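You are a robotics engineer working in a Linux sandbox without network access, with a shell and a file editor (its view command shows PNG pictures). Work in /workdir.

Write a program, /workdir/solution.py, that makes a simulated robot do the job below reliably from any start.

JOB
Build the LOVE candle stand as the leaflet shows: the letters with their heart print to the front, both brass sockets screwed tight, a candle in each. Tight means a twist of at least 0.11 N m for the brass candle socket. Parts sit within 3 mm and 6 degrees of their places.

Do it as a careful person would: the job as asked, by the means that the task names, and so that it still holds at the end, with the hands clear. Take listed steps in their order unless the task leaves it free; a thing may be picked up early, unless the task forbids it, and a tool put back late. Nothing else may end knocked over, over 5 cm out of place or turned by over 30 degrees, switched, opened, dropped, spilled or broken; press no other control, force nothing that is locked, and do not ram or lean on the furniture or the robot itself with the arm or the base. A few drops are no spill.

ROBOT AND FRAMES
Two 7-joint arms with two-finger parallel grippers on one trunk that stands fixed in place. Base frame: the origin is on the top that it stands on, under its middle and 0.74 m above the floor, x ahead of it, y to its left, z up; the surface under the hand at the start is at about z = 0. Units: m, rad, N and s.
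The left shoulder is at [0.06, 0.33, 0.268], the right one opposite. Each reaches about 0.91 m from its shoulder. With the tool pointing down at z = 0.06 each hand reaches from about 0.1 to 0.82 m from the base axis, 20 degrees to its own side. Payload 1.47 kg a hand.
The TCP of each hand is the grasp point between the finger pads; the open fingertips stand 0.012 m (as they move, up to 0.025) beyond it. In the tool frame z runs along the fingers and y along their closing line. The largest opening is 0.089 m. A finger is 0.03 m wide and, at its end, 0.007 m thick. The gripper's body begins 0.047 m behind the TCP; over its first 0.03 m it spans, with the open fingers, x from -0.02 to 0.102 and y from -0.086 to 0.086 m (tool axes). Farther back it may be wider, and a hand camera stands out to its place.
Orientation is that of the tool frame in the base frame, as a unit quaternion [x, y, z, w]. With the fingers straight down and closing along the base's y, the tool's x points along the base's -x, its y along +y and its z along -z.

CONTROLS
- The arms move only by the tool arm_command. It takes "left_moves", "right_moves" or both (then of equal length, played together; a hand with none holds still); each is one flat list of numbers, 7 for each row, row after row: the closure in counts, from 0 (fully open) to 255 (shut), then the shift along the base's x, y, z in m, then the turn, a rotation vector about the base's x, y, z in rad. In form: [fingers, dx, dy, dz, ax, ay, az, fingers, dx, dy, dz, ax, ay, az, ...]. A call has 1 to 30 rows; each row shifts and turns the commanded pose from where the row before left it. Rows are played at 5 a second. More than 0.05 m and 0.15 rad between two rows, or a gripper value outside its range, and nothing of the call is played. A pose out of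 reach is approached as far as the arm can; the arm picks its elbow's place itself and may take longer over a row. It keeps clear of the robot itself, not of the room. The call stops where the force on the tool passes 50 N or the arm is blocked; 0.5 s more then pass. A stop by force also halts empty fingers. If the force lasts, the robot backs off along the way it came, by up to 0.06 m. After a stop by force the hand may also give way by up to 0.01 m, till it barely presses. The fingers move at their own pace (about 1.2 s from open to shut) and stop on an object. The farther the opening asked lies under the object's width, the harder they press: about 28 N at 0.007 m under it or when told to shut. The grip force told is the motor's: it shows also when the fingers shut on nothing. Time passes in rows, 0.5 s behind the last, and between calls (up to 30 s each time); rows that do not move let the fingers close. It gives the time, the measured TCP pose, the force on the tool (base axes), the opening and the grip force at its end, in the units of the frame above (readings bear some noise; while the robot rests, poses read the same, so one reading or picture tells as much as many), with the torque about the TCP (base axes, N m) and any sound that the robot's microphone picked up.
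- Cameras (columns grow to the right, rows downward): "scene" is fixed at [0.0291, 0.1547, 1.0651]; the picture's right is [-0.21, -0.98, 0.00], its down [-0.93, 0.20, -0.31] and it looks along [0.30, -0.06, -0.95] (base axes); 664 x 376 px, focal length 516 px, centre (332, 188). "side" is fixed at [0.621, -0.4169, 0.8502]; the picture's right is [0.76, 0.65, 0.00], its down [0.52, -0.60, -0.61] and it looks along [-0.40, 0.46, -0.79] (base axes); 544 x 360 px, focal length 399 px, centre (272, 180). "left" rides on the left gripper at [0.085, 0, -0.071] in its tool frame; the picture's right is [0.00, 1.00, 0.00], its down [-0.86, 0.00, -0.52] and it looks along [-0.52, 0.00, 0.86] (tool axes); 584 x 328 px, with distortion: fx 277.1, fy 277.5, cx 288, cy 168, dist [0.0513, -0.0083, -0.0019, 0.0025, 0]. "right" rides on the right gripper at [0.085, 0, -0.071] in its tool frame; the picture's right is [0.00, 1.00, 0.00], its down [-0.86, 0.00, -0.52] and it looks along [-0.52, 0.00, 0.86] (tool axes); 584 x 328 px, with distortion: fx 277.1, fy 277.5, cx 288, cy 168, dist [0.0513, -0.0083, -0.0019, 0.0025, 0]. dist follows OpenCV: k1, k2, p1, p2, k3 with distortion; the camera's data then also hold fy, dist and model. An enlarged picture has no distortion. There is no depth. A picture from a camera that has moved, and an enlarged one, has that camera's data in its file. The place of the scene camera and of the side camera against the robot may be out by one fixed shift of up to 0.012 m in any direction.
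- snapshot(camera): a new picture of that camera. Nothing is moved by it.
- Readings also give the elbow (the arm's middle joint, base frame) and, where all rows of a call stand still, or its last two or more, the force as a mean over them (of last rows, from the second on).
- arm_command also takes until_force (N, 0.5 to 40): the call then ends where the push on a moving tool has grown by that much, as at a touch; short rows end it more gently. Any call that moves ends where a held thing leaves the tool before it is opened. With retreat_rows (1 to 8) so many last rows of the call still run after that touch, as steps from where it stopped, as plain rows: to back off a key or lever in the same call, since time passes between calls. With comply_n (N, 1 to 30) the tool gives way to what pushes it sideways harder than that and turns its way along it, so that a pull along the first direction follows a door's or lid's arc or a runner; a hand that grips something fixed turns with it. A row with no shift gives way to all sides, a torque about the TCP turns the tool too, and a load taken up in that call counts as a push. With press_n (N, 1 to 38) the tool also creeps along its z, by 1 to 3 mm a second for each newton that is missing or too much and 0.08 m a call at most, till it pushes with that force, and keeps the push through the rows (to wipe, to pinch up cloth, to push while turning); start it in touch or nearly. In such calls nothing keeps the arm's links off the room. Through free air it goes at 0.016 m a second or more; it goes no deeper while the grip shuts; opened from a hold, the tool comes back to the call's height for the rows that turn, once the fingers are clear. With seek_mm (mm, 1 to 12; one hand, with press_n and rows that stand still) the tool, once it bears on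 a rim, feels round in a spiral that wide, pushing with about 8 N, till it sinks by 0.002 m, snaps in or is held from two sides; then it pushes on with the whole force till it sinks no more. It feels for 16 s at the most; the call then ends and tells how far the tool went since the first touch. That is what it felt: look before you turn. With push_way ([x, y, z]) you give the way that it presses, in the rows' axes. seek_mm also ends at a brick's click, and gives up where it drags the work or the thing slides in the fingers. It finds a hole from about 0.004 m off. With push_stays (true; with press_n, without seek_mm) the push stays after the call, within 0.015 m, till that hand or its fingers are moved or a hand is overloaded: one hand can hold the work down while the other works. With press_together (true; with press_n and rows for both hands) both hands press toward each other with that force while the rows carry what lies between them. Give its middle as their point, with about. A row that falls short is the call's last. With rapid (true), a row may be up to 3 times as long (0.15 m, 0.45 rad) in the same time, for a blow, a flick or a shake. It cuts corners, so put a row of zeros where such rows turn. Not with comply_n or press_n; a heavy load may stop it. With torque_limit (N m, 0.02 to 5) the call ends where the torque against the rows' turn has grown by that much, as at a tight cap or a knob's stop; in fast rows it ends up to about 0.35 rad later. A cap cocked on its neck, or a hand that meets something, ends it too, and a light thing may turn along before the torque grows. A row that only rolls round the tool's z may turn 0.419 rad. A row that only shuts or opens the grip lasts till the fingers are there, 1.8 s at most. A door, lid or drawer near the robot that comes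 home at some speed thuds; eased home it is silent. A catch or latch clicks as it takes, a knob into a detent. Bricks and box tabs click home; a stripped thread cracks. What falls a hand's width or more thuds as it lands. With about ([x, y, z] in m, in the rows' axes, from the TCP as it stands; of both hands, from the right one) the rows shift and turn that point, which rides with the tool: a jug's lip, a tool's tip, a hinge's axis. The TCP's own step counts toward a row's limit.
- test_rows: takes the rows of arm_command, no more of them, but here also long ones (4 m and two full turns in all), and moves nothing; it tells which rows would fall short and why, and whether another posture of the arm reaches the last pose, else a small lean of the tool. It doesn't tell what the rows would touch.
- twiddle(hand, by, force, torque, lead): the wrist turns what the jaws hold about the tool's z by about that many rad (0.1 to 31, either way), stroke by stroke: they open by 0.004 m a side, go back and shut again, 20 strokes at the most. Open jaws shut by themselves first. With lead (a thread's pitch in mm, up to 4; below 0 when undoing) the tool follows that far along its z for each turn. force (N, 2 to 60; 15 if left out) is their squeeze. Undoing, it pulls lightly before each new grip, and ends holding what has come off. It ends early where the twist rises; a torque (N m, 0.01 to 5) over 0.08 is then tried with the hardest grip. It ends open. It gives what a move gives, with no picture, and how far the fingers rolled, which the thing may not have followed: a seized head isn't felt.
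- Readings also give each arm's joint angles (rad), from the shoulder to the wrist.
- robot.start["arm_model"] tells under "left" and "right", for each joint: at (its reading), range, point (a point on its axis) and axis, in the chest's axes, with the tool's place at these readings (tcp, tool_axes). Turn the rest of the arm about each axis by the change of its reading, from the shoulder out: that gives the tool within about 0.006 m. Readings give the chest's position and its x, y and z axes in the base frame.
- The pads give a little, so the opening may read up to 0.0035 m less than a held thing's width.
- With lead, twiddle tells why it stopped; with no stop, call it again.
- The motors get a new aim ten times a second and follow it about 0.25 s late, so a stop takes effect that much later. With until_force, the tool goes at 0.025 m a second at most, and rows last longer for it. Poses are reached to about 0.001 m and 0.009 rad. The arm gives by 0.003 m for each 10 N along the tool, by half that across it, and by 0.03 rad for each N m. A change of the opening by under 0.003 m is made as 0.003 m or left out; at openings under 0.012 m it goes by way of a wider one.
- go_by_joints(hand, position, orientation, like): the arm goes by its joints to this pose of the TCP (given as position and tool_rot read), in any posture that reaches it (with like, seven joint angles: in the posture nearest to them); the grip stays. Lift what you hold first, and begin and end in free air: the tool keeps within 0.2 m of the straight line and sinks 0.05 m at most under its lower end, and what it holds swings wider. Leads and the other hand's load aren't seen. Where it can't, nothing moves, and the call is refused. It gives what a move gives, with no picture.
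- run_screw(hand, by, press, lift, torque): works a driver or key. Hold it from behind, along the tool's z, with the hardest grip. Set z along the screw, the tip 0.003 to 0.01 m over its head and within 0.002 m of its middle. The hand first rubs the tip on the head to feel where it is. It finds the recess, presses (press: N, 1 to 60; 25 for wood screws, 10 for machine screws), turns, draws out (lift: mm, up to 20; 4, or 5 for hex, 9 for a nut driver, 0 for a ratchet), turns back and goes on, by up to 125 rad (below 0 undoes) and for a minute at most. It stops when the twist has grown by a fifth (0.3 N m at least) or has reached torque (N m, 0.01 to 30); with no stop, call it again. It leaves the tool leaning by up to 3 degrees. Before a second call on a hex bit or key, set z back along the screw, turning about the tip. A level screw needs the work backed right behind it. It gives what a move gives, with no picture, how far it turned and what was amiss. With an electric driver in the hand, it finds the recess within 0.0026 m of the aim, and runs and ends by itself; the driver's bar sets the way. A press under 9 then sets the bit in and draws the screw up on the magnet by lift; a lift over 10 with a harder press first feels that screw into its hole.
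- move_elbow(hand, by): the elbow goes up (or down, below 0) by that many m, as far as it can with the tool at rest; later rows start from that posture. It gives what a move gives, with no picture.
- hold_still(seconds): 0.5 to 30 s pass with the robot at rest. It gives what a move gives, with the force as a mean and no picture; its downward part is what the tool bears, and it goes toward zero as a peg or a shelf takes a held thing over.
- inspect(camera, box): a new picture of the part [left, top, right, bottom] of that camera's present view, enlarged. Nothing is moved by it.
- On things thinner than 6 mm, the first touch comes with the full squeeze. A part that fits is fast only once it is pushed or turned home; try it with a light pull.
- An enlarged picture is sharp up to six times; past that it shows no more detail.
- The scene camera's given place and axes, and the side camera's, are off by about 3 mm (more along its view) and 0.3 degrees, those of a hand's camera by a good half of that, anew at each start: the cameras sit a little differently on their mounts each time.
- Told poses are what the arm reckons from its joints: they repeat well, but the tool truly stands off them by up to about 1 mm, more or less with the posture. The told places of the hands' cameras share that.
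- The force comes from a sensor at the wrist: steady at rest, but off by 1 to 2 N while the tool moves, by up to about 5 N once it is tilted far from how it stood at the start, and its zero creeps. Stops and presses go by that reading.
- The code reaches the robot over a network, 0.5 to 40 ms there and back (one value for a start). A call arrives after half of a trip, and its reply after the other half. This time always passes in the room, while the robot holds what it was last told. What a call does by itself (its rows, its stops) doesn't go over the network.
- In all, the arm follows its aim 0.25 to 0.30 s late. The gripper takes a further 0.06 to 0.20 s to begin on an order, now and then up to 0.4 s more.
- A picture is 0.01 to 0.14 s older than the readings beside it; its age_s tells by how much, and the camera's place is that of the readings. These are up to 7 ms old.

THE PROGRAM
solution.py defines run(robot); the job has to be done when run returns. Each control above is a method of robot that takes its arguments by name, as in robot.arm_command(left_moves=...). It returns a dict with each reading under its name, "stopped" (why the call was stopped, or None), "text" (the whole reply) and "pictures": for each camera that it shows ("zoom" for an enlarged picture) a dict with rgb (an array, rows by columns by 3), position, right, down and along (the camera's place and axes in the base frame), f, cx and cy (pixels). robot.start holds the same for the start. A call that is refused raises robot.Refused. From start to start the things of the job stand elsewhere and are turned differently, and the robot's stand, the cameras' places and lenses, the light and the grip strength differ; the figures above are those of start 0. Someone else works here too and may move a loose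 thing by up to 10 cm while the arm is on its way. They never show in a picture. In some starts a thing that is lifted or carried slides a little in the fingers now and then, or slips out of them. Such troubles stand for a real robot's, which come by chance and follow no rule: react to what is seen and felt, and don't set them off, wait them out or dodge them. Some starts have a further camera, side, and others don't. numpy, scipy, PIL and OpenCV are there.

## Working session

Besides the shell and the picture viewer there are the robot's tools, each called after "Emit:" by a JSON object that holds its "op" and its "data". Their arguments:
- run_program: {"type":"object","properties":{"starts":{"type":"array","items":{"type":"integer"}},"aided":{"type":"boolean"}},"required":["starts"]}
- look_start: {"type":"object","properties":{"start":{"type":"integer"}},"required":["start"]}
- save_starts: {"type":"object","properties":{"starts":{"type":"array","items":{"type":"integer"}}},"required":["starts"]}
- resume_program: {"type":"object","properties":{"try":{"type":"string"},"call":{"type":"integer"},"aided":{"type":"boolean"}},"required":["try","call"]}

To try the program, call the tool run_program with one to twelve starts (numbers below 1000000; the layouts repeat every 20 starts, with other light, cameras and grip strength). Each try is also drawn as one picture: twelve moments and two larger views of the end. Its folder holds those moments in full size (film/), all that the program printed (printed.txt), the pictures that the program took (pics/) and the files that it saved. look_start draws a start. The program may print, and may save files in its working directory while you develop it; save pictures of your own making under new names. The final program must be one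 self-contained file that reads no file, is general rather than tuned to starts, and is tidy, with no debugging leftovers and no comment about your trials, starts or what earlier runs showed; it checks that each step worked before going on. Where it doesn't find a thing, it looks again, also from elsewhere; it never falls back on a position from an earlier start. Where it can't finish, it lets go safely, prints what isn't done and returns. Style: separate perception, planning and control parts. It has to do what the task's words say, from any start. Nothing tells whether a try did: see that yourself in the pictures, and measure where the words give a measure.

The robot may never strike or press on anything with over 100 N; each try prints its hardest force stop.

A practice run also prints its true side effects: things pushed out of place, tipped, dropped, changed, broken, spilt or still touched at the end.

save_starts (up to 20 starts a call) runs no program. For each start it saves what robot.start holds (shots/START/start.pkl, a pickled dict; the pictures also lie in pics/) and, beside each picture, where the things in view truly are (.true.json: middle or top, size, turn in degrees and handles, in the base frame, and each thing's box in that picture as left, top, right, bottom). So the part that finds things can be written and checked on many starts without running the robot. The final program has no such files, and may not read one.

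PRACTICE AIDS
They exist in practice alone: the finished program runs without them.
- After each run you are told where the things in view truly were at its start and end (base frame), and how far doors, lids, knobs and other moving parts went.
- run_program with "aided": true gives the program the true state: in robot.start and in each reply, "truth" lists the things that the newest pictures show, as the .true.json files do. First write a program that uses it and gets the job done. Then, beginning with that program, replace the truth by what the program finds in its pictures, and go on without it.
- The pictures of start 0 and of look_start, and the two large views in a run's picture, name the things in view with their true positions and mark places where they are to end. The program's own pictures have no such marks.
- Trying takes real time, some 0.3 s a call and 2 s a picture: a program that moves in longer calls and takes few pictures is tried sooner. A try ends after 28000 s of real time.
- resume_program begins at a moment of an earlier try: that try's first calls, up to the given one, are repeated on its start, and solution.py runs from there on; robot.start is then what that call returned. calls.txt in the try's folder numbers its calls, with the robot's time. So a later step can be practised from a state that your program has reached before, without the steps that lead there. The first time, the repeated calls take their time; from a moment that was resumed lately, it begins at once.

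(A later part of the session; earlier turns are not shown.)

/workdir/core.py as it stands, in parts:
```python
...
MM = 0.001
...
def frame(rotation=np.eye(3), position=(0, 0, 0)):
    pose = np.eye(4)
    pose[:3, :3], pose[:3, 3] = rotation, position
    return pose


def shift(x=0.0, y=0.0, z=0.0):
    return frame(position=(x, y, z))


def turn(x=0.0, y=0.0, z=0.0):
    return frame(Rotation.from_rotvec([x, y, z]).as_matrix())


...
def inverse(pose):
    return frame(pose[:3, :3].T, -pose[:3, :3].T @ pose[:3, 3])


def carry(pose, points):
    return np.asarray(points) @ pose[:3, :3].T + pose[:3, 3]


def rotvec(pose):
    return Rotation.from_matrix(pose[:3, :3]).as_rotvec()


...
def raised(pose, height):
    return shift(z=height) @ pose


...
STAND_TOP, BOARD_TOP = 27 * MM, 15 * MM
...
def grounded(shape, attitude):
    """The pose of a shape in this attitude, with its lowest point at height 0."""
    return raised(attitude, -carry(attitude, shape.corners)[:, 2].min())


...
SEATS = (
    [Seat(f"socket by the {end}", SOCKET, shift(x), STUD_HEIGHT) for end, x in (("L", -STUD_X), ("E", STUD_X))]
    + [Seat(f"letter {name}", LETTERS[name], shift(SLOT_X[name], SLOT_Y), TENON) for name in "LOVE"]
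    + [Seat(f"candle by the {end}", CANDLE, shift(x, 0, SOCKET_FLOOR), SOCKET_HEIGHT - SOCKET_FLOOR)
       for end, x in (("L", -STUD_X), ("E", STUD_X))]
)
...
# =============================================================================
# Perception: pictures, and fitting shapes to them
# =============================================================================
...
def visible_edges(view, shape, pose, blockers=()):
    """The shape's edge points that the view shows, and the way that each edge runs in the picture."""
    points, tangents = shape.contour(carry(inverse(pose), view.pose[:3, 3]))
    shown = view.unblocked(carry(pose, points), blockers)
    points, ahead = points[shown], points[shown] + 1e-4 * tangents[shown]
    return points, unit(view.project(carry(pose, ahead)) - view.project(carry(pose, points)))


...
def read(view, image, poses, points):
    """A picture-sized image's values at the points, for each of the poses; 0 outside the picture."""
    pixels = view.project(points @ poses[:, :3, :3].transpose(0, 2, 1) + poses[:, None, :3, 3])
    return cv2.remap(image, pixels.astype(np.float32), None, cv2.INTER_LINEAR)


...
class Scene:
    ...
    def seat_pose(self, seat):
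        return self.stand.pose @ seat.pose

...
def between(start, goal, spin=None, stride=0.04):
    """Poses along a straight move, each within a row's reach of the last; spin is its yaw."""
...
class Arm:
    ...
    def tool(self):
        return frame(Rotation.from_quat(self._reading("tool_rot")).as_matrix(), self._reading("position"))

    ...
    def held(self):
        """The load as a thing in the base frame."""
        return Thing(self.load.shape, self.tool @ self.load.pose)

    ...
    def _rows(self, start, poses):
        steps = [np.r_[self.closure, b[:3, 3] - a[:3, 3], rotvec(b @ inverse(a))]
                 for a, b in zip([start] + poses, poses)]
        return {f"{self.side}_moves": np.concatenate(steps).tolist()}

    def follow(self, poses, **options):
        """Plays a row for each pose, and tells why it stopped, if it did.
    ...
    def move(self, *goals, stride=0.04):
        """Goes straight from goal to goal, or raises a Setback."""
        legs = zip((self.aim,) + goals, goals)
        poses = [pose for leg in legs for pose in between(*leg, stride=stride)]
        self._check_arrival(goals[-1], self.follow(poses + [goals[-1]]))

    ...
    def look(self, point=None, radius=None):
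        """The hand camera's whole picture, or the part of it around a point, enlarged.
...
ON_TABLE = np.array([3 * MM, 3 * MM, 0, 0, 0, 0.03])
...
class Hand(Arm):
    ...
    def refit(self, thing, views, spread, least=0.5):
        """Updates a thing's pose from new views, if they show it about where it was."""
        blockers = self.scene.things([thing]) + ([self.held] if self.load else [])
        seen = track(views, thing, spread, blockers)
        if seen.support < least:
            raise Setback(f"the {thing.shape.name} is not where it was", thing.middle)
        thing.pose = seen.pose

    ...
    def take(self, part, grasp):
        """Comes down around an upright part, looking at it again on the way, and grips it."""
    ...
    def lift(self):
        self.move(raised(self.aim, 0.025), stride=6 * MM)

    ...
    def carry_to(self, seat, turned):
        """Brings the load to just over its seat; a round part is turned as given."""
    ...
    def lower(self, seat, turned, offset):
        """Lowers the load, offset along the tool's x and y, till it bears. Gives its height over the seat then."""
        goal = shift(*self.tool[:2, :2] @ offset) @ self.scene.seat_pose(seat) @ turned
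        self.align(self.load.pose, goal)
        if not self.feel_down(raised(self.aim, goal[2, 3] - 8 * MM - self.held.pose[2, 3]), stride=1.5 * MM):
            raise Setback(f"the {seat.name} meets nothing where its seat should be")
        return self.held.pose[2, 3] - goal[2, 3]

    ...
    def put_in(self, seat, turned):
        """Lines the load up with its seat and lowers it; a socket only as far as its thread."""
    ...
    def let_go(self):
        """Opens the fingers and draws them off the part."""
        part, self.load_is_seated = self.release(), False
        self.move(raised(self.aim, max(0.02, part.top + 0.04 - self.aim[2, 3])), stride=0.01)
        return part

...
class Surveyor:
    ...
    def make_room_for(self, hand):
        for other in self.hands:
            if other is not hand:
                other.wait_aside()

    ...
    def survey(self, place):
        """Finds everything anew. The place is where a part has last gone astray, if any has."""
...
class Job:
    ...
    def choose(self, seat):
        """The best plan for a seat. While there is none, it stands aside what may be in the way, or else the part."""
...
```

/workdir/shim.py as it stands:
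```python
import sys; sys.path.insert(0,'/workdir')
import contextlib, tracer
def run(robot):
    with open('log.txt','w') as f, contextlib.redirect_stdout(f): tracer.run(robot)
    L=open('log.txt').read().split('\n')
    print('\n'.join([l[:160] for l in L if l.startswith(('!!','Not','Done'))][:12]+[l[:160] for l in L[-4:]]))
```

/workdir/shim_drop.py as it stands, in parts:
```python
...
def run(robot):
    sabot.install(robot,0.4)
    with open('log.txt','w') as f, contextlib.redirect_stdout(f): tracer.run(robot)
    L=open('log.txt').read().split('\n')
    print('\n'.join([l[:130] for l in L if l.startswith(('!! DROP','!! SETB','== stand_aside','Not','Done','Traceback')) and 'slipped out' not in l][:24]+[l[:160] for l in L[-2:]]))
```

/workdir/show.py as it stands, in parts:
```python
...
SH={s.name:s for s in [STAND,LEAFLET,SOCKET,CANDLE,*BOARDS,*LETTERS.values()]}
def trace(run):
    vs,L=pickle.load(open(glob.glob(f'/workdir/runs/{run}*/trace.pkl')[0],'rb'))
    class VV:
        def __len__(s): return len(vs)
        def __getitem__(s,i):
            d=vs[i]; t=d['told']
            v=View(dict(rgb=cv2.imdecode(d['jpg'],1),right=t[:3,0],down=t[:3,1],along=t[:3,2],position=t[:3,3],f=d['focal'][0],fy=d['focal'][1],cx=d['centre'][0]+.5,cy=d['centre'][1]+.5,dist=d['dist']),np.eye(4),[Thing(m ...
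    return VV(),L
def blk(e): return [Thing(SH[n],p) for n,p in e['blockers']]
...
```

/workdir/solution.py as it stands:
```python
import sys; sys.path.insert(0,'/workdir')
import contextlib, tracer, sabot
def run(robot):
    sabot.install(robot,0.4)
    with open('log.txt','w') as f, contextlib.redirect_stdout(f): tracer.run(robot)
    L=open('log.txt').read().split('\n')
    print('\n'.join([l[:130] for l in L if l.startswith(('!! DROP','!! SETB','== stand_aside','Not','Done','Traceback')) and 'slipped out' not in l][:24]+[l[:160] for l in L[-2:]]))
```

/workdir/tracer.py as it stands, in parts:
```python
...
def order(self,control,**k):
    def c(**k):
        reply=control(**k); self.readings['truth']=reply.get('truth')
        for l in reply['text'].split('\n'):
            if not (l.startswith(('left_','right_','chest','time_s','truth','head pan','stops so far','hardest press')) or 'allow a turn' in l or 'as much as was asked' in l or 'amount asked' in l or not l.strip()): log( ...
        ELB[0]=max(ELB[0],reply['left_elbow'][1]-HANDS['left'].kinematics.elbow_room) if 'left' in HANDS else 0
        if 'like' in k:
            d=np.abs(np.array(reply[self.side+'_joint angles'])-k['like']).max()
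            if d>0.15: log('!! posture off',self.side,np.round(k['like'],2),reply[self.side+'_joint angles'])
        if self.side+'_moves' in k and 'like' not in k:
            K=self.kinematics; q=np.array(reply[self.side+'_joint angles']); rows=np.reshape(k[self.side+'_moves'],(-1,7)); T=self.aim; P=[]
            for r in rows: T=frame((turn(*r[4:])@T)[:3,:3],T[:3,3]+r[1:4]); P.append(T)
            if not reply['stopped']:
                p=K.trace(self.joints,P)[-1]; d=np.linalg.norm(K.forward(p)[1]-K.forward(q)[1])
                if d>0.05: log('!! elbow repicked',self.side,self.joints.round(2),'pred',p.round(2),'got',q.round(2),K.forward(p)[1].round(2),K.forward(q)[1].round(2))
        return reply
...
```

```bash
cd /workdir && OMP_NUM_THREADS=1 timeout 570 python t_replay.py 025_start150 | grep "F\|True" | head -30; cat > tmp/t6.py <<'EOF'
import sys; sys.path.insert(0,'/workdir')
from show import *
from multiprocessing import Pool
def tipped(pose,tool,shape,angle):
    pads=tool@shift(z=10*MM); low=carry(pose,shape.corners)[:,2].min()
    return raised(grounded(shape,pads@turn(y=angle)@inverse(pads)@pose),low)
def one(run):
    V,L=trace(run); o=[]
    for i,e in enumerate(L):
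        if e['kind']=='fit' and e['shape'] in ('L','O','V','E','candle') and e['spread'][0]==0 and e['spread'][2]==0:
            if not 0.035<e['guess'][2,3]<0.075: continue
            v=V[e['views'][0]]; sh=SH[e['shape']]; res=[]
            for a in np.arange(-16,17,1):
                r=fit([v],sh,tipped(e['guess'],e['pivot'],sh,np.radians(a)),e['spread'],1.5*MM,blk(e),e['pivot'])
                n=len(visible_edges(v,sh,r.pose,blk(e))[0]); res.append((a,r.support,n))
            res=np.array(res); k=res[:,1].argmax(); ev=(2*res[:,1]-1)*res[:,2]; k2=ev.argmax(); k3=(res[:,1]*res[:,2]).argmax()
            o.append(f"{run[-3:]} {i} {e['shape'][:3]} s0 {res[16,1]:.2f} n{res[16,2]:.0f} best {res[k,0]:.0f}({res[k,1]:.2f}) ev {res[k2,0]:.0f} cnt {res[k3,0]:.0f}")
    return o[:9]
with Pool(2) as p:
    for o in p.map(one,['025_start146','025_start141','021_start133','021_start127','021_start134','021_start122'],1): print('\n'.join(o))
EOF
OMP_NUM_THREADS=1 python tmp/t6.py
```

```text
150 62 socket F 0.60->0.91 d1
150 129 O F 0.50->0.83 d13
150 133 O F 0.49->0.82 d15
150 135 O F 0.50->0.82 d2
150 139 O F 0.59->0.69 d2
150 147 O F 0.59->0.55 d4
150 172 O F 0.51->0.84 d18
150 174 O F 0.45->0.84 d9
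150 176 O F 0.51->0.82 d39
150 178 O F 0.54->0.82 d4
150 196 O F 0.52->0.49 d8
150 216 O F 0.52->0.83 d14
150 220 O F 0.48->0.82 d38
150 222 O F 0.50->0.83 d12
150 226 O F 0.59->0.55 d3
150 234 O F 0.60->0.78 d38
150 239 O F 0.49->0.78 d11
150 259 O F 0.51->0.83 d9
150 261 O F 0.48->0.83 d6
150 263 O F 0.52->0.76 d9
150 265 O F 0.49->0.78 d3
150 273 O F 0.51->0.56 d17
150 280 O F 0.51->0.69 d17
('E', False) 2 [0.836 0.836 0.    3.389]
('L', False) 2 [0.896 0.898 0.    2.975]
('O', False) 2 [0.861 0.859 0.    3.118]
('O', True) 26 [ 0.514  0.714  0.011 10.857]
('V', False) 2 [0.886 0.886 0.    2.904]
('candle', False) 2 [0.892 0.891 0.    2.117]
('candle board', False) 2 [0.828 0.828 0.    2.317]
146 156 L s0 0.73 n96 best -5(0.85) ev -5 cnt -5
146 158 L s0 0.69 n96 best -4(0.87) ev -4 cnt -4
146 160 L s0 0.68 n104 best -4(0.86) ev -4 cnt -4
146 162 L s0 0.76 n107 best -5(0.84) ev -5 cnt -5
146 164 L s0 0.70 n105 best -4(0.84) ev -4 cnt -4
146 166 L s0 0.73 n102 best -4(0.87) ev -4 cnt -4
146 168 L s0 0.71 n105 best -3(0.83) ev -3 cnt -3
146 170 L s0 0.70 n103 best -5(0.88) ev -5 cnt -5
146 172 L s0 0.67 n105 best -5(0.88) ev -5 cnt -5
141 66 L s0 0.87 n94 best -1(0.91) ev -1 cnt -1
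141 76 O s0 0.86 n76 best 2(0.92) ev 2 cnt 2
141 88 V s0 0.83 n107 best -2(0.93) ev -2 cnt -2
141 99 E s0 0.70 n114 best -1(0.81) ev -1 cnt -1
141 111 can s0 0.79 n131 best 0(0.79) ev 0 cnt 0
141 123 can s0 0.74 n133 best 0(0.74) ev 0 cnt 0
133 86 L s0 0.85 n68 best -1(0.93) ev -1 cnt -1
133 97 O s0 0.78 n78 best -3(0.90) ev -3 cnt -5
133 108 V s0 0.64 n100 best -2(0.82) ev -2 cnt -2
133 110 V s0 0.87 n114 best -1(1.00) ev -1 cnt -1
133 112 V s0 0.66 n104 best -3(0.85) ev -3 cnt -3
133 114 V s0 0.67 n113 best -3(0.85) ev -3 cnt -3
133 116 V s0 0.75 n122 best -1(0.89) ev -1 cnt -1
133 118 V s0 0.83 n118 best -1(1.00) ev -1 cnt -1
133 120 V s0 0.84 n114 best -1(1.00) ev -1 cnt -1
127 74 L s0 0.91 n92 best -1(0.93) ev -1 cnt -1
127 83 O s0 0.87 n78 best -2(0.95) ev -2 cnt -2
127 93 V s0 0.97 n98 best 0(0.97) ev 0 cnt 0
127 102 E s0 0.85 n98 best 0(0.85) ev 0 cnt 0
127 112 can s0 0.61 n136 best 1(0.70) ev 1 cnt 1
127 114 can s0 0.50 n143 best -1(0.59) ev -1 cnt -9
127 126 can s0 0.72 n130 best 0(0.72) ev 0 cnt 0
134 83 L s0 0.72 n69 best -2(0.90) ev -2 cnt -2
134 93 O s0 0.84 n77 best -3(0.86) ev -3 cnt -3
134 95 O s0 0.95 n79 best -2(1.00) ev -2 cnt -2
134 104 V s0 0.56 n43 best -3(0.93) ev -3 cnt -3
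134 106 V s0 0.85 n115 best -1(1.00) ev -1 cnt -1
134 115 E s0 0.99 n91 best 0(0.99) ev 0 cnt 0
134 118 E s0 1.00 n106 best 0(1.00) ev 0 cnt 0
134 121 E s0 1.00 n117 best 0(1.00) ev 0 cnt 0
134 124 E s0 1.00 n104 best 0(1.00) ev 0 cnt 0
122 74 L s0 0.92 n61 best 0(0.92) ev 0 cnt 0
122 83 O s0 0.88 n78 best -2(0.91) ev -2 cnt -6
122 85 O s0 0.85 n78 best -2(0.89) ev -2 cnt -2
122 87 O s0 0.86 n74 best -1(0.92) ev -1 cnt -3
122 89 O s0 0.82 n76 best -3(0.91) ev -3 cnt -3
122 91 O s0 0.83 n78 best -3(0.86) ev -3 cnt -3
122 93 O s0 0.82 n76 best -1(0.95) ev -1 cnt -2
122 104 V s0 0.79 n97 best -1(0.98) ev -1 cnt -1
122 115 E s0 0.92 n103 best 0(0.92) ev 0 cnt 0
```

```bash
cd /workdir; for r in 021_start133 021_start134 021_start122; do echo $r; grep "^ lower\|^ gauge\|^== fill\|true in hand letter [veo]" runs/$r/log.txt | sed -n '/fill t[0-9]* letter L/,/fill t[0-9]* letter E/p' | awk '/true in hand/{t=$5" "$6" "$7" "$8" "$9" "$10" "$11" "$12" "$13" "$NF; next} /^ lower/{printf "  %s %s %s %s -> %.1f   | %s\n",$(NF-5),$(NF-4),$(NF-3),$7,$NF*1000,t; next} /fill/{print}' | cut -c1-130; done
```

```text
021_start133
== fill t444 letter L
  load(331.0 -55.6 26.7 h104) -> -0.3   | o [ 1.5 -0.2 9.9] est [-0.1 0.5 9.5] 1}
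== fill t475 letter O
  load(344.6 -112.2 31.4 h104) -> 4.4   | v [-0.7 -0.1 15.4] est [-0.3 0.5 10.3] {'size': 0}
  load(332.1 -115.6 42.7 h103) -> 15.7   | v [-0.7 -0.1 15.4] est [-0.3 0.5 10.3] {'size': 0}
  load(344.4 -111.3 38.4 h104) -> 11.4   | v [-0.6 0.5 15.3] est [-0.1 0.7 14.7] {'size': 1}
  load(344.9 -112.7 32.5 h103) -> 5.5   | v [-0.5 -0.4 20.1] est [-0.4 0.3 14.8] {'size': 1}
  load(344.4 -111.0 43.7 h104) -> 16.8   | v [-0.7 -0.1 20. ] est [-0. 0.6 14.9] 1}
  load(331.7 -116.1 43.5 h103) -> 16.6   | v [-0.7 -0.1 20. ] est [-0. 0.6 14.9] 1}
  load(345.1 -114.4 38.3 h104) -> 11.3   | v [-0.7 0.1 20.5] est [-0.2 0.4 20.3] {'size': 0}
  load(343.9 -110.0 38.4 h104) -> 11.4   | v [-0.3 0.4 20.2] est [-0.5 0.5 20.1] {'size': 1}
  load(344.4 -112.4 26.9 h103) -> -0.0   | v [-0.4 -0.4 20. ] est [-0.1 0.4 20.1] 0}
== fill t567 letter V
  load(359.1 -169.1 50.8 h-78) -> 23.8   | e [-14.6 -0.7 24.2] est [-7.2 -1.1 13. ] 4}
  load(371.7 -165.3 52.1 h-77) -> 25.1   | e [-14.6 -0.7 24.2] est [-7.2 -1.1 13. ] 4}
  load(359.7 -169.4 27.2 h-78) -> 0.3   | e [-14.5 -1.1 24.4] est [-13.9 -0.7 25.6] {'size': 4}
== fill t650 letter E
021_start134
== fill t435 letter L
  load(310.9 -77.5 42.0 h95) -> 15.0   | o [ 1.6 -0.5 14.2] est [ 0.5 -0.7 2}
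  load(298.6 -78.8 42.8 h95) -> 15.8   | o [ 1.6 -0.5 14.2] est [ 0.5 -0.7 2}
  load(312.0 -78.5 25.3 h95) -> -1.7   | o [ 1.8 -0.3 14.1] est [ 0.4 -0.8 2}
== fill t481 letter O
  load(317.7 -135.4 32.9 h-84) -> 5.9   | v [-1.2 0.2 15.6] est [-0. 1.1 9.3] {'size': 1}
  load(330.7 -134.6 44.3 h-84) -> 17.3   | v [-1.2 0.2 15.6] est [-0. 1.1 9.3] {'size': 1}
  load(317.3 -135.5 26.5 h-84) -> -0.5   | v [-0.6 0.1 15.5] est [-0.2 0.7 15.8] {'size': 0}
== fill t535 letter V
  load(323.7 -196.1 37.6 h-84) -> 10.6   | e [-6.9 -0.1 12.4] est [-7.9 0.9 12.8] {'size': 0}
  load(337.3 -195.5 37.5 h-85) -> 10.5   | e [-6.9 -0.1 12.4] est [-7.9 0.9 12.8] {'size': 0}
  load(323.7 -196.3 38.1 h-85) -> 11.1   | e [-7.3 -0.3 12.5] est [-7.4 0.9 12.1] {'size': 0}
  load(323.6 -195.9 38.7 h-84) -> 11.7   | e [-7.1 -0.3 12.4] est [-7.3 1.2 11.9] {'size': 0}
  load(324.2 -197.4 38.5 h-85) -> 11.5   | e [-7.4 -0.3 12.3] est [-7.4 0.9 11.8] {'size': 0}
  load(336.9 -195.6 38.4 h-84) -> 11.4   | e [-7.4 -0.3 12.3] est [-7.4 0.9 11.8] {'size': 0}
  load(323.8 -194.2 26.7 h-85) -> -0.3   | e [-7. 0.2 12.5] est [-7.4 1.1 12.2] {'size': 0}
== fill t633 letter E
021_start122
== fill t435 letter L
  load(251.0 6.9 38.9 h-52) -> 11.9   | o [-0.2 -0.2 10.2] est [-0.2 0.6 9.3] {'size': 1}
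  load(262.0 15.2 39.2 h-52) -> 12.2   | o [-0.2 -0.2 10.2] est [-0.2 0.6 9.3] {'size': 1}
  load(251.5 6.5 37.6 h-52) -> 10.6   | o [ 0. -0.1 9.9] est [-0.5 0.7 10.5] 1}
  load(251.3 8.0 37.6 h-53) -> 10.6   | o [0. 0.3 9.8] est [-0.1 0.6 10.5] {'size': 1}
  load(251.9 6.4 37.3 h-52) -> 10.2   | o [-0.2 -0.1 10.4] est [-0.3 0.7 10.6] {'size': 1}
  load(262.4 14.5 37.4 h-52) -> 10.4   | o [-0.2 -0.1 10.4] est [-0.3 0.7 10.6] {'size': 1}
  load(251.1 8.6 38.4 h-52) -> 11.4   | o [ 0.1 -0.3 10.2] est [-0.4 0.6 9.8] 1}
  load(252.8 5.1 26.7 h-52) -> -0.4   | o [-0.4 -0.3 9.4] est [-0.2 0.5 9.7] {'size': 1}
== fill t528 letter O
  load(286.3 -40.4 26.7 h128) -> -0.3   | v [ 0.2 -0.2 8.8] est [-0.3 0.4 9. 0}
== fill t568 letter V
  load(324.1 -85.3 26.8 h-52) -> -0.2   | e [-6.3 -0.4 12.8] est [-6.2 0.6 12.6] {'size': 0}
== fill t626 letter E
```

```bash
cd /workdir && grep -l "seek_mm" runs/*/solution.py *.py src_w*/*.py 2>/dev/null | head; python - <<'EOF'
import glob,re,collections
C=collections.defaultdict(list)
for f in sorted(glob.glob('runs/0[12][0-9]_start1[0-9][0-9]/log.txt')):
    n=0;g=0
    for l in open(f):
        if l.startswith(' lower'): n+=1
        if l.startswith(' gauge'): g+=1
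        if l.startswith(' carry_to'): n=g=0
        m=re.match(r'== fill t\d+ (.*)',l)
        if m: C[m[1].split(' by')[0]].append(n-g)
for k,v in C.items(): print(k,sorted(collections.Counter(v).items()))
EOF
```

```text
socket [(0, 16), (1, 30)]
letter O [(0, 6), (1, 8), (2, 2), (3, 2), (6, 1)]
letter V [(0, 6), (1, 9), (2, 3), (7, 1)]
letter L [(0, 5), (1, 10), (2, 1), (4, 1), (7, 2)]
letter E [(0, 4), (1, 8), (2, 2), (5, 1)]
candle [(0, 8), (1, 14), (2, 6)]
```

```bash
cd /workdir && cat > solution.py <<'EOF'
import sys; sys.path.insert(0,'/workdir')
from core import *
np.set_printoptions(precision=1,suppress=True,linewidth=200)
def run(robot):
    job=Job(robot); job.surveyor.survey(None); rng=np.random.default_rng(int(job.scene.stand.pose[0,3]*1e5)); sc=job.scene; said=set()
    for seat in SEATS[2:5]:
        plan,hand,part,arc=job.choose(seat); job.surveyor.make_room_for(hand); part.pose=plan.source
        turned=inverse(sc.seat_pose(seat))@plan.target
        hand.take(part,plan.grasp); hand.lift(); hand.carry_to(seat,turned)
        for k in range(5):
            off=rng.uniform(-1,1,2)*(3.5*MM,1.5*MM); s0=sc.stand.pose.copy()
            h=hand.lower(seat,turned,off); t0=hand.readings['time_s']; T0=hand.tool
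            r=robot.arm_command(**hand._rows(hand.aim,[hand.aim]*2),press_n=8,seek_mm=5,push_way=[0,0,-1])
            hand.readings.update({k:v for k,v in r.items() if k!='pictures'}); hand.aim=hand.tool
            txt=[l for l in r['text'].split('\n') if not l.startswith(('left_','right_','chest','time_s','truth','stops so','hardest')) and l.strip()]
            h2=hand.held.pose[2,3]-STAND_TOP; d=(inverse(T0)@hand.tool)[:3,3]; F=hand.force
            hand.move(raised(hand.tool,0.05),stride=5*MM); hand.refit(sc.stand,[hand.look()],ON_TABLE)
            print(seat.name[-1],off*1e3,f'h{h*1e3:.1f}->{h2*1e3:.1f}',d*1e3,'F',F,f'{hand.readings["time_s"]-t0:.0f}s stand',(sc.stand.pose-s0)[:2,3]*1e3,r['stopped'],' / '.join(txt)[:200] if k<1 or h2>0.002 else '')
            hand.move(raised(hand.aim,seat.entry+STAND_TOP+5*MM-hand.held.pose[2,3]),stride=5*MM)
        hand.put_in(seat,turned); hand.let_go(); sc.filled.append(seat)
EOF
```

```text
(no output)
```

Emit:
{"op": "run_program", "data": {"starts": [141,122], "aided": true}}

```text
start 141: the program crashed; ended at 176 s after 91 calls; force stops 0; side effects: love l is still touched; picture: runs/026_start141/film.png
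truly, at the start (base frame, m): letter stand middle [0.327, -0.026, 0.017], turned -78.0 degrees; block letter l middle [0.339, 0.243, 0.045], turned -111.0 degrees; block letter o middle [0.237, 0.282, 0.045], turned -111.0 degrees; block letter v middle [0.376, 0.336, 0.045], turned -111.0 degrees; block letter e middle [0.273, 0.376, 0.045], turned -111.0 degrees; battery taper candle middle [0.345, -0.265, 0.063], turned -90.0 degrees; battery taper candle middle [0.345, -0.355, 0.063], turned -90.0 degrees; brass candle socket middle [0.25, -0.265, 0.032], turned -90.0 degrees; brass candle socket middle [0.25, -0.355, 0.032], turned -90.0 degrees; leaflet middle [0.556, -0.032, 0.133], turned -92.0 degrees; candle board middle [0.295, -0.31, 0.008], turned -90.0 degrees; letter board middle [0.306, 0.309, 0.008], turned -111.0 degrees
truly, at the end (base frame, m): letter stand middle [0.325, -0.025, 0.017], turned -78.0 degrees; block letter l middle [0.313, 0.057, 0.115], turned -78.0 degrees; block letter o middle [0.237, 0.282, 0.045], turned -111.0 degrees; block letter v middle [0.376, 0.336, 0.045], turned -111.0 degrees; block letter e middle [0.273, 0.376, 0.045], turned -111.0 degrees; battery taper candle middle [0.345, -0.265, 0.063], turned -90.0 degrees; battery taper candle middle [0.345, -0.355, 0.063], turned -90.0 degrees; brass candle socket middle [0.25, -0.265, 0.032], turned -90.0 degrees; brass candle socket middle [0.25, -0.355, 0.032], turned -90.0 degrees; leaflet middle [0.556, -0.032, 0.133], turned -92.0 degrees; letter board middle [0.306, 0.309, 0.008], turned -111.0 degrees; candle board middle [0.295, -0.31, 0.008], turned -90.0 degrees
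L [ 0.5 -1.4] h11.1->-0.2 [-1.2  1.8 11.4] F [ 0.5 -0.7  0.7] 6s stand [0.  0.3] stopped in row 2 (left hand): it sank and bears again, or is held from two sides; the commanded pose is now the measured one left joints allow a turn about the tool's z of: [2.443, -3.665] / the left tool went since the first touch: [-0.002, 0.0011, -0.0112] / stopped in row 2 (left hand): it sank and bears again, or is hel
L [-3.3  0.9] h11.6->0.0 [ 2.5 -0.5 11.6] F [-0.1  0.1  1.3] 9s stand [-0.9  0.3] stopped in row 2 (left hand): it sank and bears again, or is held from two sides; the commanded pose is now the measured one 
Traceback (most recent call last):
  File "solution.py", line 17, in run
    hand.move(raised(hand.tool,0.05),stride=5*MM); hand.refit(sc.stand,[hand.look()],ON_TABLE)
    ~~~~~~~~~^^^^^^^^^^^^^^^^^^^^^^^^^^^^^^^^^^^^
  File "/workdir/core.py", line 1245, in move
    self._check_arrival(goals[-1], self.follow(poses + [goals[-1]]))
    ~~~~~~~~~~~~~~~~~~~^^^^^^^^^^^^^^^^^^^^^^^^^^^^^^^^^^^^^^^^^^^^^
  File "/workdir/core.py", line 1239, in _check_arrival
    raise Setback(f"the {self.side} hand did not get there: {stopped or 'out of reach'}")
core.Setback: the left hand did not get there: out of reach

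start 122: the program crashed; ended at 197 s after 100 calls; force stops 0; side effects: love l is still touched; picture: runs/026_start122/film.png
truly, at the start (base frame, m): letter stand middle [0.266, -0.029, 0.017], turned -52.0 degrees; block letter l middle [0.353, 0.221, 0.045], turned -83.0 degrees; block letter o middle [0.244, 0.206, 0.045], turned -83.0 degrees; block letter v middle [0.34, 0.32, 0.045], turned -83.0 degrees; block letter e middle [0.231, 0.306, 0.045], turned -83.0 degrees; battery taper candle middle [0.38, -0.313, 0.063], turned -84.0 degrees; battery taper candle middle [0.389, -0.403, 0.063], turned -84.0 degrees; brass candle socket middle [0.285, -0.323, 0.032], turned -84.0 degrees; brass candle socket middle [0.294, -0.413, 0.032], turned -84.0 degrees; leaflet middle [0.574, -0.013, 0.133], turned -90.0 degrees; letter board middle [0.292, 0.264, 0.008], turned -83.0 degrees; candle board middle [0.335, -0.363, 0.008], turned -84.0 degrees
truly, at the end (base frame, m): letter stand middle [0.256, -0.012, 0.017], turned -52.0 degrees; block letter l middle [0.209, 0.061, 0.102], turned -51.0 degrees; block letter o middle [0.244, 0.206, 0.045], turned -83.0 degrees; block letter v middle [0.34, 0.32, 0.045], turned -83.0 degrees; block letter e middle [0.231, 0.306, 0.045], turned -83.0 degrees; battery taper candle middle [0.38, -0.313, 0.063], turned -84.0 degrees; battery taper candle middle [0.389, -0.403, 0.063], turned -84.0 degrees; brass candle socket middle [0.285, -0.323, 0.032], turned -84.0 degrees; brass candle socket middle [0.294, -0.413, 0.032], turned -84.0 degrees; letter board middle [0.292, 0.264, 0.008], turned -83.0 degrees; candle board middle [0.335, -0.363, 0.008], turned -84.0 degrees; leaflet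 middle [0.574, -0.013, 0.133], turned -90.0 degrees
L [ 1.2 -0.6] h11.4->-0.3 [-2.3  0.5 11.8] F [-0.3 -0.6  0.5] 9s stand [-0.2  1. ] stopped in row 2 (left hand): it sank and bears again, or is held from two sides; the commanded pose is now the measured one left joints allow a turn about the tool's z of: [3.316, -3.665] / the left tool went since the first touch: [-0.0022, 0.0021, -0.0119] / stopped in row 2 (left hand): it sank and bears again, or is he
L [2.8 0.3] h11.7->-0.4 [-4.4 -1.4 12.2] F [ 0.4 -0.3  0.7] 11s stand [-0.6  1.3] stopped in row 2 (left hand): it sank and bears again, or is held from two sides; the commanded pose is now the measured one 
Traceback (most recent call last):
  File "solution.py", line 17, in run
    hand.move(raised(hand.tool,0.05),stride=5*MM); hand.refit(sc.stand,[hand.look()],ON_TABLE)
    ~~~~~~~~~^^^^^^^^^^^^^^^^^^^^^^^^^^^^^^^^^^^^
  File "/workdir/core.py", line 1245, in move
    self._check_arrival(goals[-1], self.follow(poses + [goals[-1]]))
    ~~~~~~~~~~~~~~~~~~~^^^^^^^^^^^^^^^^^^^^^^^^^^^^^^^^^^^^^^^^^^^^^
  File "/workdir/core.py", line 1239, in _check_arrival
    raise Setback(f"the {self.side} hand did not get there: {stopped or 'out of reach'}")
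core.Setback: the left hand did not get there: out of reach
```

```bash
cd /workdir && python - <<'EOF'
s=open('solution.py').read()
a=s.index("            hand.move(raised(hand.tool,0.05)"); b=s.index("            hand.move(raised(hand.aim,seat.entry")
s=s[:a]+'''            print(seat.name[-1],off*1e3,f'h{h*1e3:.1f}->{h2*1e3:.1f}',d*1e3,'F',F,f'{hand.readings["time_s"]-t0:.0f}s',(r['stopped'] or ' / '.join(txt[1:]))[30:130],end=' ')
            up=raised(hand.tool,0.05); hand.follow(between(hand.aim,up,stride=5*MM)); print('miss',(hand.tool-up)[:3,3]*1e3,end=' ')
            hand.refit(sc.stand,[hand.look()],ON_TABLE*2,0.1); print('stand',(sc.stand.pose-s0)[:2,3]*1e3)
'''+s[b:]
s=s.replace('SEATS[2:5]','SEATS[2:4]')
open('solution.py','w').write(s)
EOF
```

```text
(no output)
```

Emit:
{"op": "run_program", "data": {"starts": [141,122], "aided": true}}

```text
start 141: the program crashed; ended at 248 s after 123 calls; force stops 0; side effects: love l is still touched; picture: runs/027_start141/film.png
truly, at the start (base frame, m): letter stand middle [0.327, -0.026, 0.017], turned -78.0 degrees; block letter l middle [0.339, 0.243, 0.045], turned -111.0 degrees; block letter o middle [0.237, 0.282, 0.045], turned -111.0 degrees; block letter v middle [0.376, 0.336, 0.045], turned -111.0 degrees; block letter e middle [0.273, 0.376, 0.045], turned -111.0 degrees; battery taper candle middle [0.345, -0.265, 0.063], turned -90.0 degrees; battery taper candle middle [0.345, -0.355, 0.063], turned -90.0 degrees; brass candle socket middle [0.25, -0.265, 0.032], turned -90.0 degrees; brass candle socket middle [0.25, -0.355, 0.032], turned -90.0 degrees; leaflet middle [0.556, -0.032, 0.133], turned -92.0 degrees; candle board middle [0.295, -0.31, 0.008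], turned -90.0 degrees; letter board middle [0.306, 0.309, 0.008], turned -111.0 degrees
truly, at the end (base frame, m): letter stand middle [0.304, 0.0, 0.017], turned -75.0 degrees; block letter l middle [0.288, 0.089, 0.062], turned -75.0 degrees; block letter o middle [0.237, 0.282, 0.045], turned -111.0 degrees; block letter v middle [0.376, 0.336, 0.045], turned -111.0 degrees; block letter e middle [0.273, 0.376, 0.045], turned -111.0 degrees; battery taper candle middle [0.345, -0.265, 0.063], turned -90.0 degrees; battery taper candle middle [0.345, -0.355, 0.063], turned -90.0 degrees; brass candle socket middle [0.25, -0.265, 0.032], turned -90.0 degrees; brass candle socket middle [0.25, -0.355, 0.032], turned -90.0 degrees; letter board middle [0.306, 0.309, 0.008], turned -111.0 degrees; leaflet middle [0.556, -0.032, 0.133], turned -92.0 degrees; candle board middle [0.295, -0.31, 0.008], turned -90.0 degrees
L [-0.6 -0.5] h0.0->-3.9 [-9.9  7.2  4. ] F [-0.8 -8.   7.5] 16s irst touch: [-0.0093, 0.0084, -0.004] miss [-1.2  5.2 -5.3] stand [-9.  14.7]
L [-0.  -1.3] h7.2->-4.4 [-0.7  3.  11.7] F [ 0.  -0.1  1. ] 5s it sank and bears again, or is held from two sides; the commanded pose is now the measured one miss [-0.1 -0.1 -0.3] stand [-1.   0.7]
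L [1.4 0.8] h6.1->-8.7 [-10.6   6.5  14.9] F [2.1 1.8 8. ] 17s irst touch: [-0.0086, 0.0086, -0.0044] miss [-2.7  0.3 -5. ] stand [-9.7  9. ]
L [-1.3 -0.7] h0.9->-9.8 [ 0.2  1.  10.8] F [-2.4 -1.3  1. ] 7s it sank and bears again, or is held from two sides; the commanded pose is now the measured one miss [-0.1  0.6  0.7] stand [-1.   0.4]
L [ 2.3 -0.2] h1.5->-8.4 [-4.5  2.1 10. ] F [ 0.1 -0.6  0.8] 17s it sank and bears again, or is held from two sides; the commanded pose is now the measured one miss [ 0.1  0.4 -0.6] stand [-1.3  0.3]
Traceback (most recent call last):
  File "solution.py", line 21, in run
    hand.put_in(seat,turned); hand.let_go(); sc.filled.append(seat)
    ~~~~~~~~~~~^^^^^^^^^^^^^
  File "/workdir/core.py", line 1469, in put_in
    if self.lower(seat, turned, offset) < bottom + 1.5 * MM:
       ~~~~~~~~~~^^^^^^^^^^^^^^^^^^^^^^
  File "/workdir/core.py", line 1453, in lower
    raise Setback(f"the {seat.name} meets nothing where its seat should be")
core.Setback: the letter L meets nothing where its seat should be

start 122: the program ran to its end; ended at 373 s after 187 calls; force stops 0; side effects: none; picture: runs/027_start122/film.png
truly, at the start (base frame, m): letter stand middle [0.266, -0.029, 0.017], turned -52.0 degrees; block letter l middle [0.353, 0.221, 0.045], turned -83.0 degrees; block letter o middle [0.244, 0.206, 0.045], turned -83.0 degrees; block letter v middle [0.34, 0.32, 0.045], turned -83.0 degrees; block letter e middle [0.231, 0.306, 0.045], turned -83.0 degrees; battery taper candle middle [0.38, -0.313, 0.063], turned -84.0 degrees; battery taper candle middle [0.389, -0.403, 0.063], turned -84.0 degrees; brass candle socket middle [0.285, -0.323, 0.032], turned -84.0 degrees; brass candle socket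 middle [0.294, -0.413, 0.032], turned -84.0 degrees; leaflet middle [0.574, -0.013, 0.133], turned -90.0 degrees; letter board middle [0.292, 0.264, 0.008], turned -83.0 degrees; candle board middle [0.335, -0.363, 0.008], turned -84.0 degrees
truly, at the end (base frame, m): letter stand middle [0.247, -0.032, 0.017], turned -50.0 degrees; block letter l middle [0.197, 0.04, 0.057], turned -50.0 degrees; block letter o middle [0.272, -0.049, 0.057], turned -50.0 degrees; block letter v middle [0.34, 0.32, 0.045], turned -83.0 degrees; block letter e middle [0.231, 0.306, 0.045], turned -83.0 degrees; battery taper candle middle [0.38, -0.313, 0.063], turned -84.0 degrees; battery taper candle middle [0.389, -0.403, 0.063], turned -84.0 degrees; brass candle socket middle [0.285, -0.323, 0.032], turned -84.0 degrees; brass candle socket middle [0.294, -0.413, 0.032], turned -84.0 degrees; leaflet middle [0.574, -0.013, 0.133], turned -90.0 degrees; letter board middle [0.292, 0.264, 0.008], turned -83.0 degrees; candle board middle [0.335, -0.363, 0.008], turned -84.0 degrees
L [-3.5  0.6] h11.1->-0.5 [ 3.2 -0.  11.7] F [ 0.5 -0.5  0.6] 7s it sank and bears again, or is held from two sides; the commanded pose is now the measured one miss [-0.6 -0.1 -0.3] stand [-0.9 -0. ]
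L [-1.7 -0.7] h11.1->-0.5 [ 0.1  0.3 11.7] F [-0.6  0.6  0.8] 3s it sank and bears again, or is held from two sides; the commanded pose is now the measured one miss [ 0.2 -1.  -0.5] stand [-0.   0.4]
L [-0.5  0.2] h-0.6->-5.2 [-10.4   1.    4.6] F [-3.8  0.4  9.5] 16s irst touch: [-0.0074, 0.0075, -0.0044] miss [ 0.4  2.8 -4.5] stand [-7.2 10.1]
L [-3.   0.7] h6.2->-5.2 [ 1.8 -0.3 11.5] F [ 0.4 -0.3  0.5] 5s it sank and bears again, or is held from two sides; the commanded pose is now the measured one miss [-0.3  0.2 -0.1] stand [-0.8  0.4]
L [-1.4  1.4] h6.0->-5.5 [ 0.7 -1.  11.6] F [ 0.5 -0.4  0.4] 4s it sank and bears again, or is held from two sides; the commanded pose is now the measured one miss [-0.6  0.2 -0.9] stand [-0.3  0.8]
O [3.  0.7] h11.8->-0.3 [-4.4 -2.8 12.1] F [0.2 0.3 1.3] 11s  it sank and bears again, or is held from two sides; the commanded pose is now the measured one miss [ 0.   0.4 -0.3] stand [-0.9 -0.7]
O [-2.2 -0.2] h9.6->-1.3 [-6.4 -7.7 10.9] F [9.7 1.1 9.2] 18s first touch: [-0.0021, -0.0096, -0.0004] miss [-7.7 -3.2 -5.3] stand [  4.9 -29. ]
O [2.9 0.2] h10.6->10.6 [ 4.2  4.2 -0. ] F [-3.5 -0.8  8.7] 17s first touch: [0.0005, 0.0054, -0.0001] miss [ 0.3 -1.1 -2.6] stand [ 24.2 -28.3]
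O [ 1.8 -0.5] h10.5->-0.8 [-2.7 -0.7 11.4] F [0.5 0.8 1. ] 5s  it sank and bears again, or is held from two sides; the commanded pose is now the measured one miss [ 0.  -0.1 -0.3] stand [-0.5 -0.5]
O [-0.1  0.6] h9.4->-1.3 [-1.6 -0.9 10.8] F [0.4 0.9 0.7] 3s  it sank and bears again, or is held from two sides; the commanded pose is now the measured one miss [-0.2  0.2 -0.3] stand [-0.2 -0.1]
```

```bash
cd /workdir && cp shim.py solution.py && cat > tmp/t6.py <<'EOF'
import sys; sys.path.insert(0,'/workdir')
from show import *
from multiprocessing import Pool
def one(run):
    V,L=trace(run); o=[]
    for i,e in enumerate(L):
        if e['kind']=='fit' and e['shape'] in ('L','E') and e['spread'][0]==0 and e['spread'][2]==0:
            if not 0.035<e['guess'][2,3]<0.065: continue
            v=V[e['views'][0]]; sh=SH[e['shape']]; res=[]; g=e['guess']; low=carry(g,sh.corners)[:,2].min()
            pv=frame(e['pivot'][:3,:3],carry(g,sh.middle))
            for a in np.arange(-20,21,2.5):
                p=raised(grounded(sh,pv@turn(y=np.radians(a))@inverse(pv)@g),low)
                r=fit([v],sh,p,np.array([1.2*MM,.7*MM,.4*MM,.006,.03,.006]),2*MM,blk(e),pv)
                d=inverse(pv)@r.pose@inverse(g)@pv; ten=carry(inverse(pv)@r.pose,(0,0,-TENON))-carry(inverse(pv)@g,(0,0,-TENON))
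                res.append((r.support,np.degrees(rotvec(d)[1]),ten[0]*1e3,a))
            z=res[8]; res.sort(reverse=True)
            o.append(f"{run[-3:]} {i} {e['shape']} was {e['support']:.2f} zero {z[0]:.2f} {z[1]:.0f} {z[2]:.1f} | "+' '.join(f'{s:.2f} a{t:.0f} x{x:.1f};' for s,t,x,a in res[:3]))
    return o[:5]
with Pool(2) as p:
    for o in p.map(one,['025_start146','025_start141','021_start133','021_start127','021_start134','021_start122','016_start108','016_start101','015_start102'],1): print('\n'.join(o))
EOF
OMP_NUM_THREADS=1 python tmp/t6.py
```

```text
146 156 L was 0.73 zero 0.78 -1 -1.0 | 1.00 a-10 x-6.2; 1.00 a-10 x-6.4; 1.00 a-10 x-6.5;
146 158 L was 0.69 zero 0.67 0 -0.1 | 1.00 a-10 x-6.0; 0.99 a-9 x-5.6; 0.99 a-9 x-5.8;
146 160 L was 0.68 zero 0.73 -0 -0.3 | 0.97 a-10 x-6.3; 0.96 a-10 x-6.5; 0.96 a-10 x-6.5;
146 162 L was 0.76 zero 0.75 -1 -0.7 | 0.99 a-10 x-6.3; 0.98 a-10 x-6.3; 0.92 a-9 x-5.4;
146 164 L was 0.70 zero 0.74 -1 -0.9 | 1.00 a-10 x-6.1; 1.00 a-10 x-6.2; 1.00 a-10 x-6.4;
141 66 L was 0.87 zero 0.93 -1 -0.6 | 0.93 a-1 x-0.6; 0.87 a-0 x-0.2; 0.87 a-1 x-0.7;
141 99 E was 0.70 zero 0.87 0 -0.2 | 0.87 a0 x-0.2; 0.85 a-0 x-0.1; 0.84 a-0 x-0.1;
133 86 L was 0.85 zero 1.00 -1 -0.9 | 1.00 a-1 x-0.9; 0.97 a-1 x-0.5; 0.93 a-1 x-0.9;
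133 132 E was 0.62 zero 0.66 1 -0.1 | 0.89 a4 x1.0; 0.85 a4 x0.5; 0.85 a4 x0.9;
127 74 L was 0.91 zero 0.95 -0 -0.6 | 0.95 a-0 x-0.6; 0.92 a1 x-0.0; 0.92 a-1 x-0.8;
127 102 E was 0.85 zero 0.92 0 -0.2 | 0.92 a0 x-0.2; 0.92 a-0 x-0.0; 0.92 a-0 x-0.1;
134 83 L was 0.72 zero 0.96 -0 -0.6 | 0.96 a-0 x-0.6; 0.96 a-1 x-0.6; 0.94 a0 x-0.2;
134 115 E was 0.99 zero 1.00 0 -0.0 | 1.00 a0 x-0.0; 1.00 a-0 x0.3; 1.00 a-0 x0.1;
134 118 E was 1.00 zero 1.00 0 0.1 | 1.00 a0 x0.1; 1.00 a0 x0.3; 1.00 a0 x0.5;
134 121 E was 1.00 zero 1.00 0 0.1 | 1.00 a0 x0.1; 1.00 a0 x0.2; 1.00 a-0 x0.0;
134 124 E was 1.00 zero 1.00 -0 -0.0 | 1.00 a-0 x0.4; 1.00 a-0 x0.2; 1.00 a-0 x-0.0;
122 74 L was 0.92 zero 0.95 0 -0.1 | 0.95 a0 x-0.1; 0.93 a-1 x-0.2; 0.87 a-6 x-2.9;
122 115 E was 0.92 zero 0.99 -0 -0.1 | 0.99 a-0 x-0.1; 0.99 a-0 x0.0; 0.99 a-0 x-0.1;
108 71 L was 0.37 zero 0.41 0 0.2 | 0.64 a13 x8.1; 0.62 a14 x8.6; 0.61 a20 x14.4;
108 73 L was 0.60 zero 0.89 -1 -2.3 | 1.00 a-4 x-3.2; 1.00 a-5 x-3.3; 1.00 a-5 x-3.4;
108 75 L was 0.53 zero 0.89 -2 -2.7 | 0.97 a-4 x-3.3; 0.97 a-5 x-3.4; 0.97 a-6 x-3.9;
108 77 L was 0.66 zero 1.00 -4 -3.3 | 1.00 a-4 x-3.3; 1.00 a-4 x-3.4; 1.00 a-4 x-3.5;
108 79 L was 0.69 zero 0.93 -2 -2.7 | 1.00 a-4 x-3.6; 1.00 a-5 x-3.6; 1.00 a-5 x-3.7;
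101 82 L was 0.55 zero 0.62 -2 -0.8 | 0.75 a-7 x-4.8; 0.69 a-9 x-5.6; 0.66 a8 x4.3;
101 84 L was 0.54 zero 0.83 -2 -2.8 | 0.94 a-5 x-3.7; 0.93 a-3 x-3.0; 0.88 a-0 x-1.5;
101 86 L was 0.49 zero 0.80 -1 -2.1 | 0.84 a-11 x-8.0; 0.83 a-9 x-7.0; 0.82 a-1 x-1.8;
101 88 L was 0.67 zero 0.89 -2 -2.4 | 0.89 a-2 x-2.4; 0.89 a-3 x-2.5; 0.88 a-3 x-2.6;
101 90 L was 0.58 zero 0.95 -2 -2.6 | 0.99 a-5 x-3.3; 0.95 a-2 x-2.6; 0.93 a-2 x-2.6;
102 96 L was 0.30 zero 0.28 -1 -1.2 | 0.56 a10 x8.5; 0.56 a8 x7.3; 0.56 a20 x13.6;
102 98 L was 0.22 zero 0.30 -0 0.3 | 0.51 a9 x8.1; 0.48 a13 x10.3; 0.46 a15 x10.9;
102 100 L was 0.26 zero 0.31 -1 -1.1 | 0.62 a12 x9.2; 0.62 a10 x8.6; 0.57 a14 x10.7;
102 102 L was 0.37 zero 0.35 -1 -0.9 | 0.56 a10 x8.4; 0.55 a8 x7.4; 0.55 a12 x9.3;
102 104 L was 0.41 zero 0.37 -1 -1.0 | 0.58 a10 x8.8; 0.57 a9 x7.8; 0.57 a11 x9.3;
```

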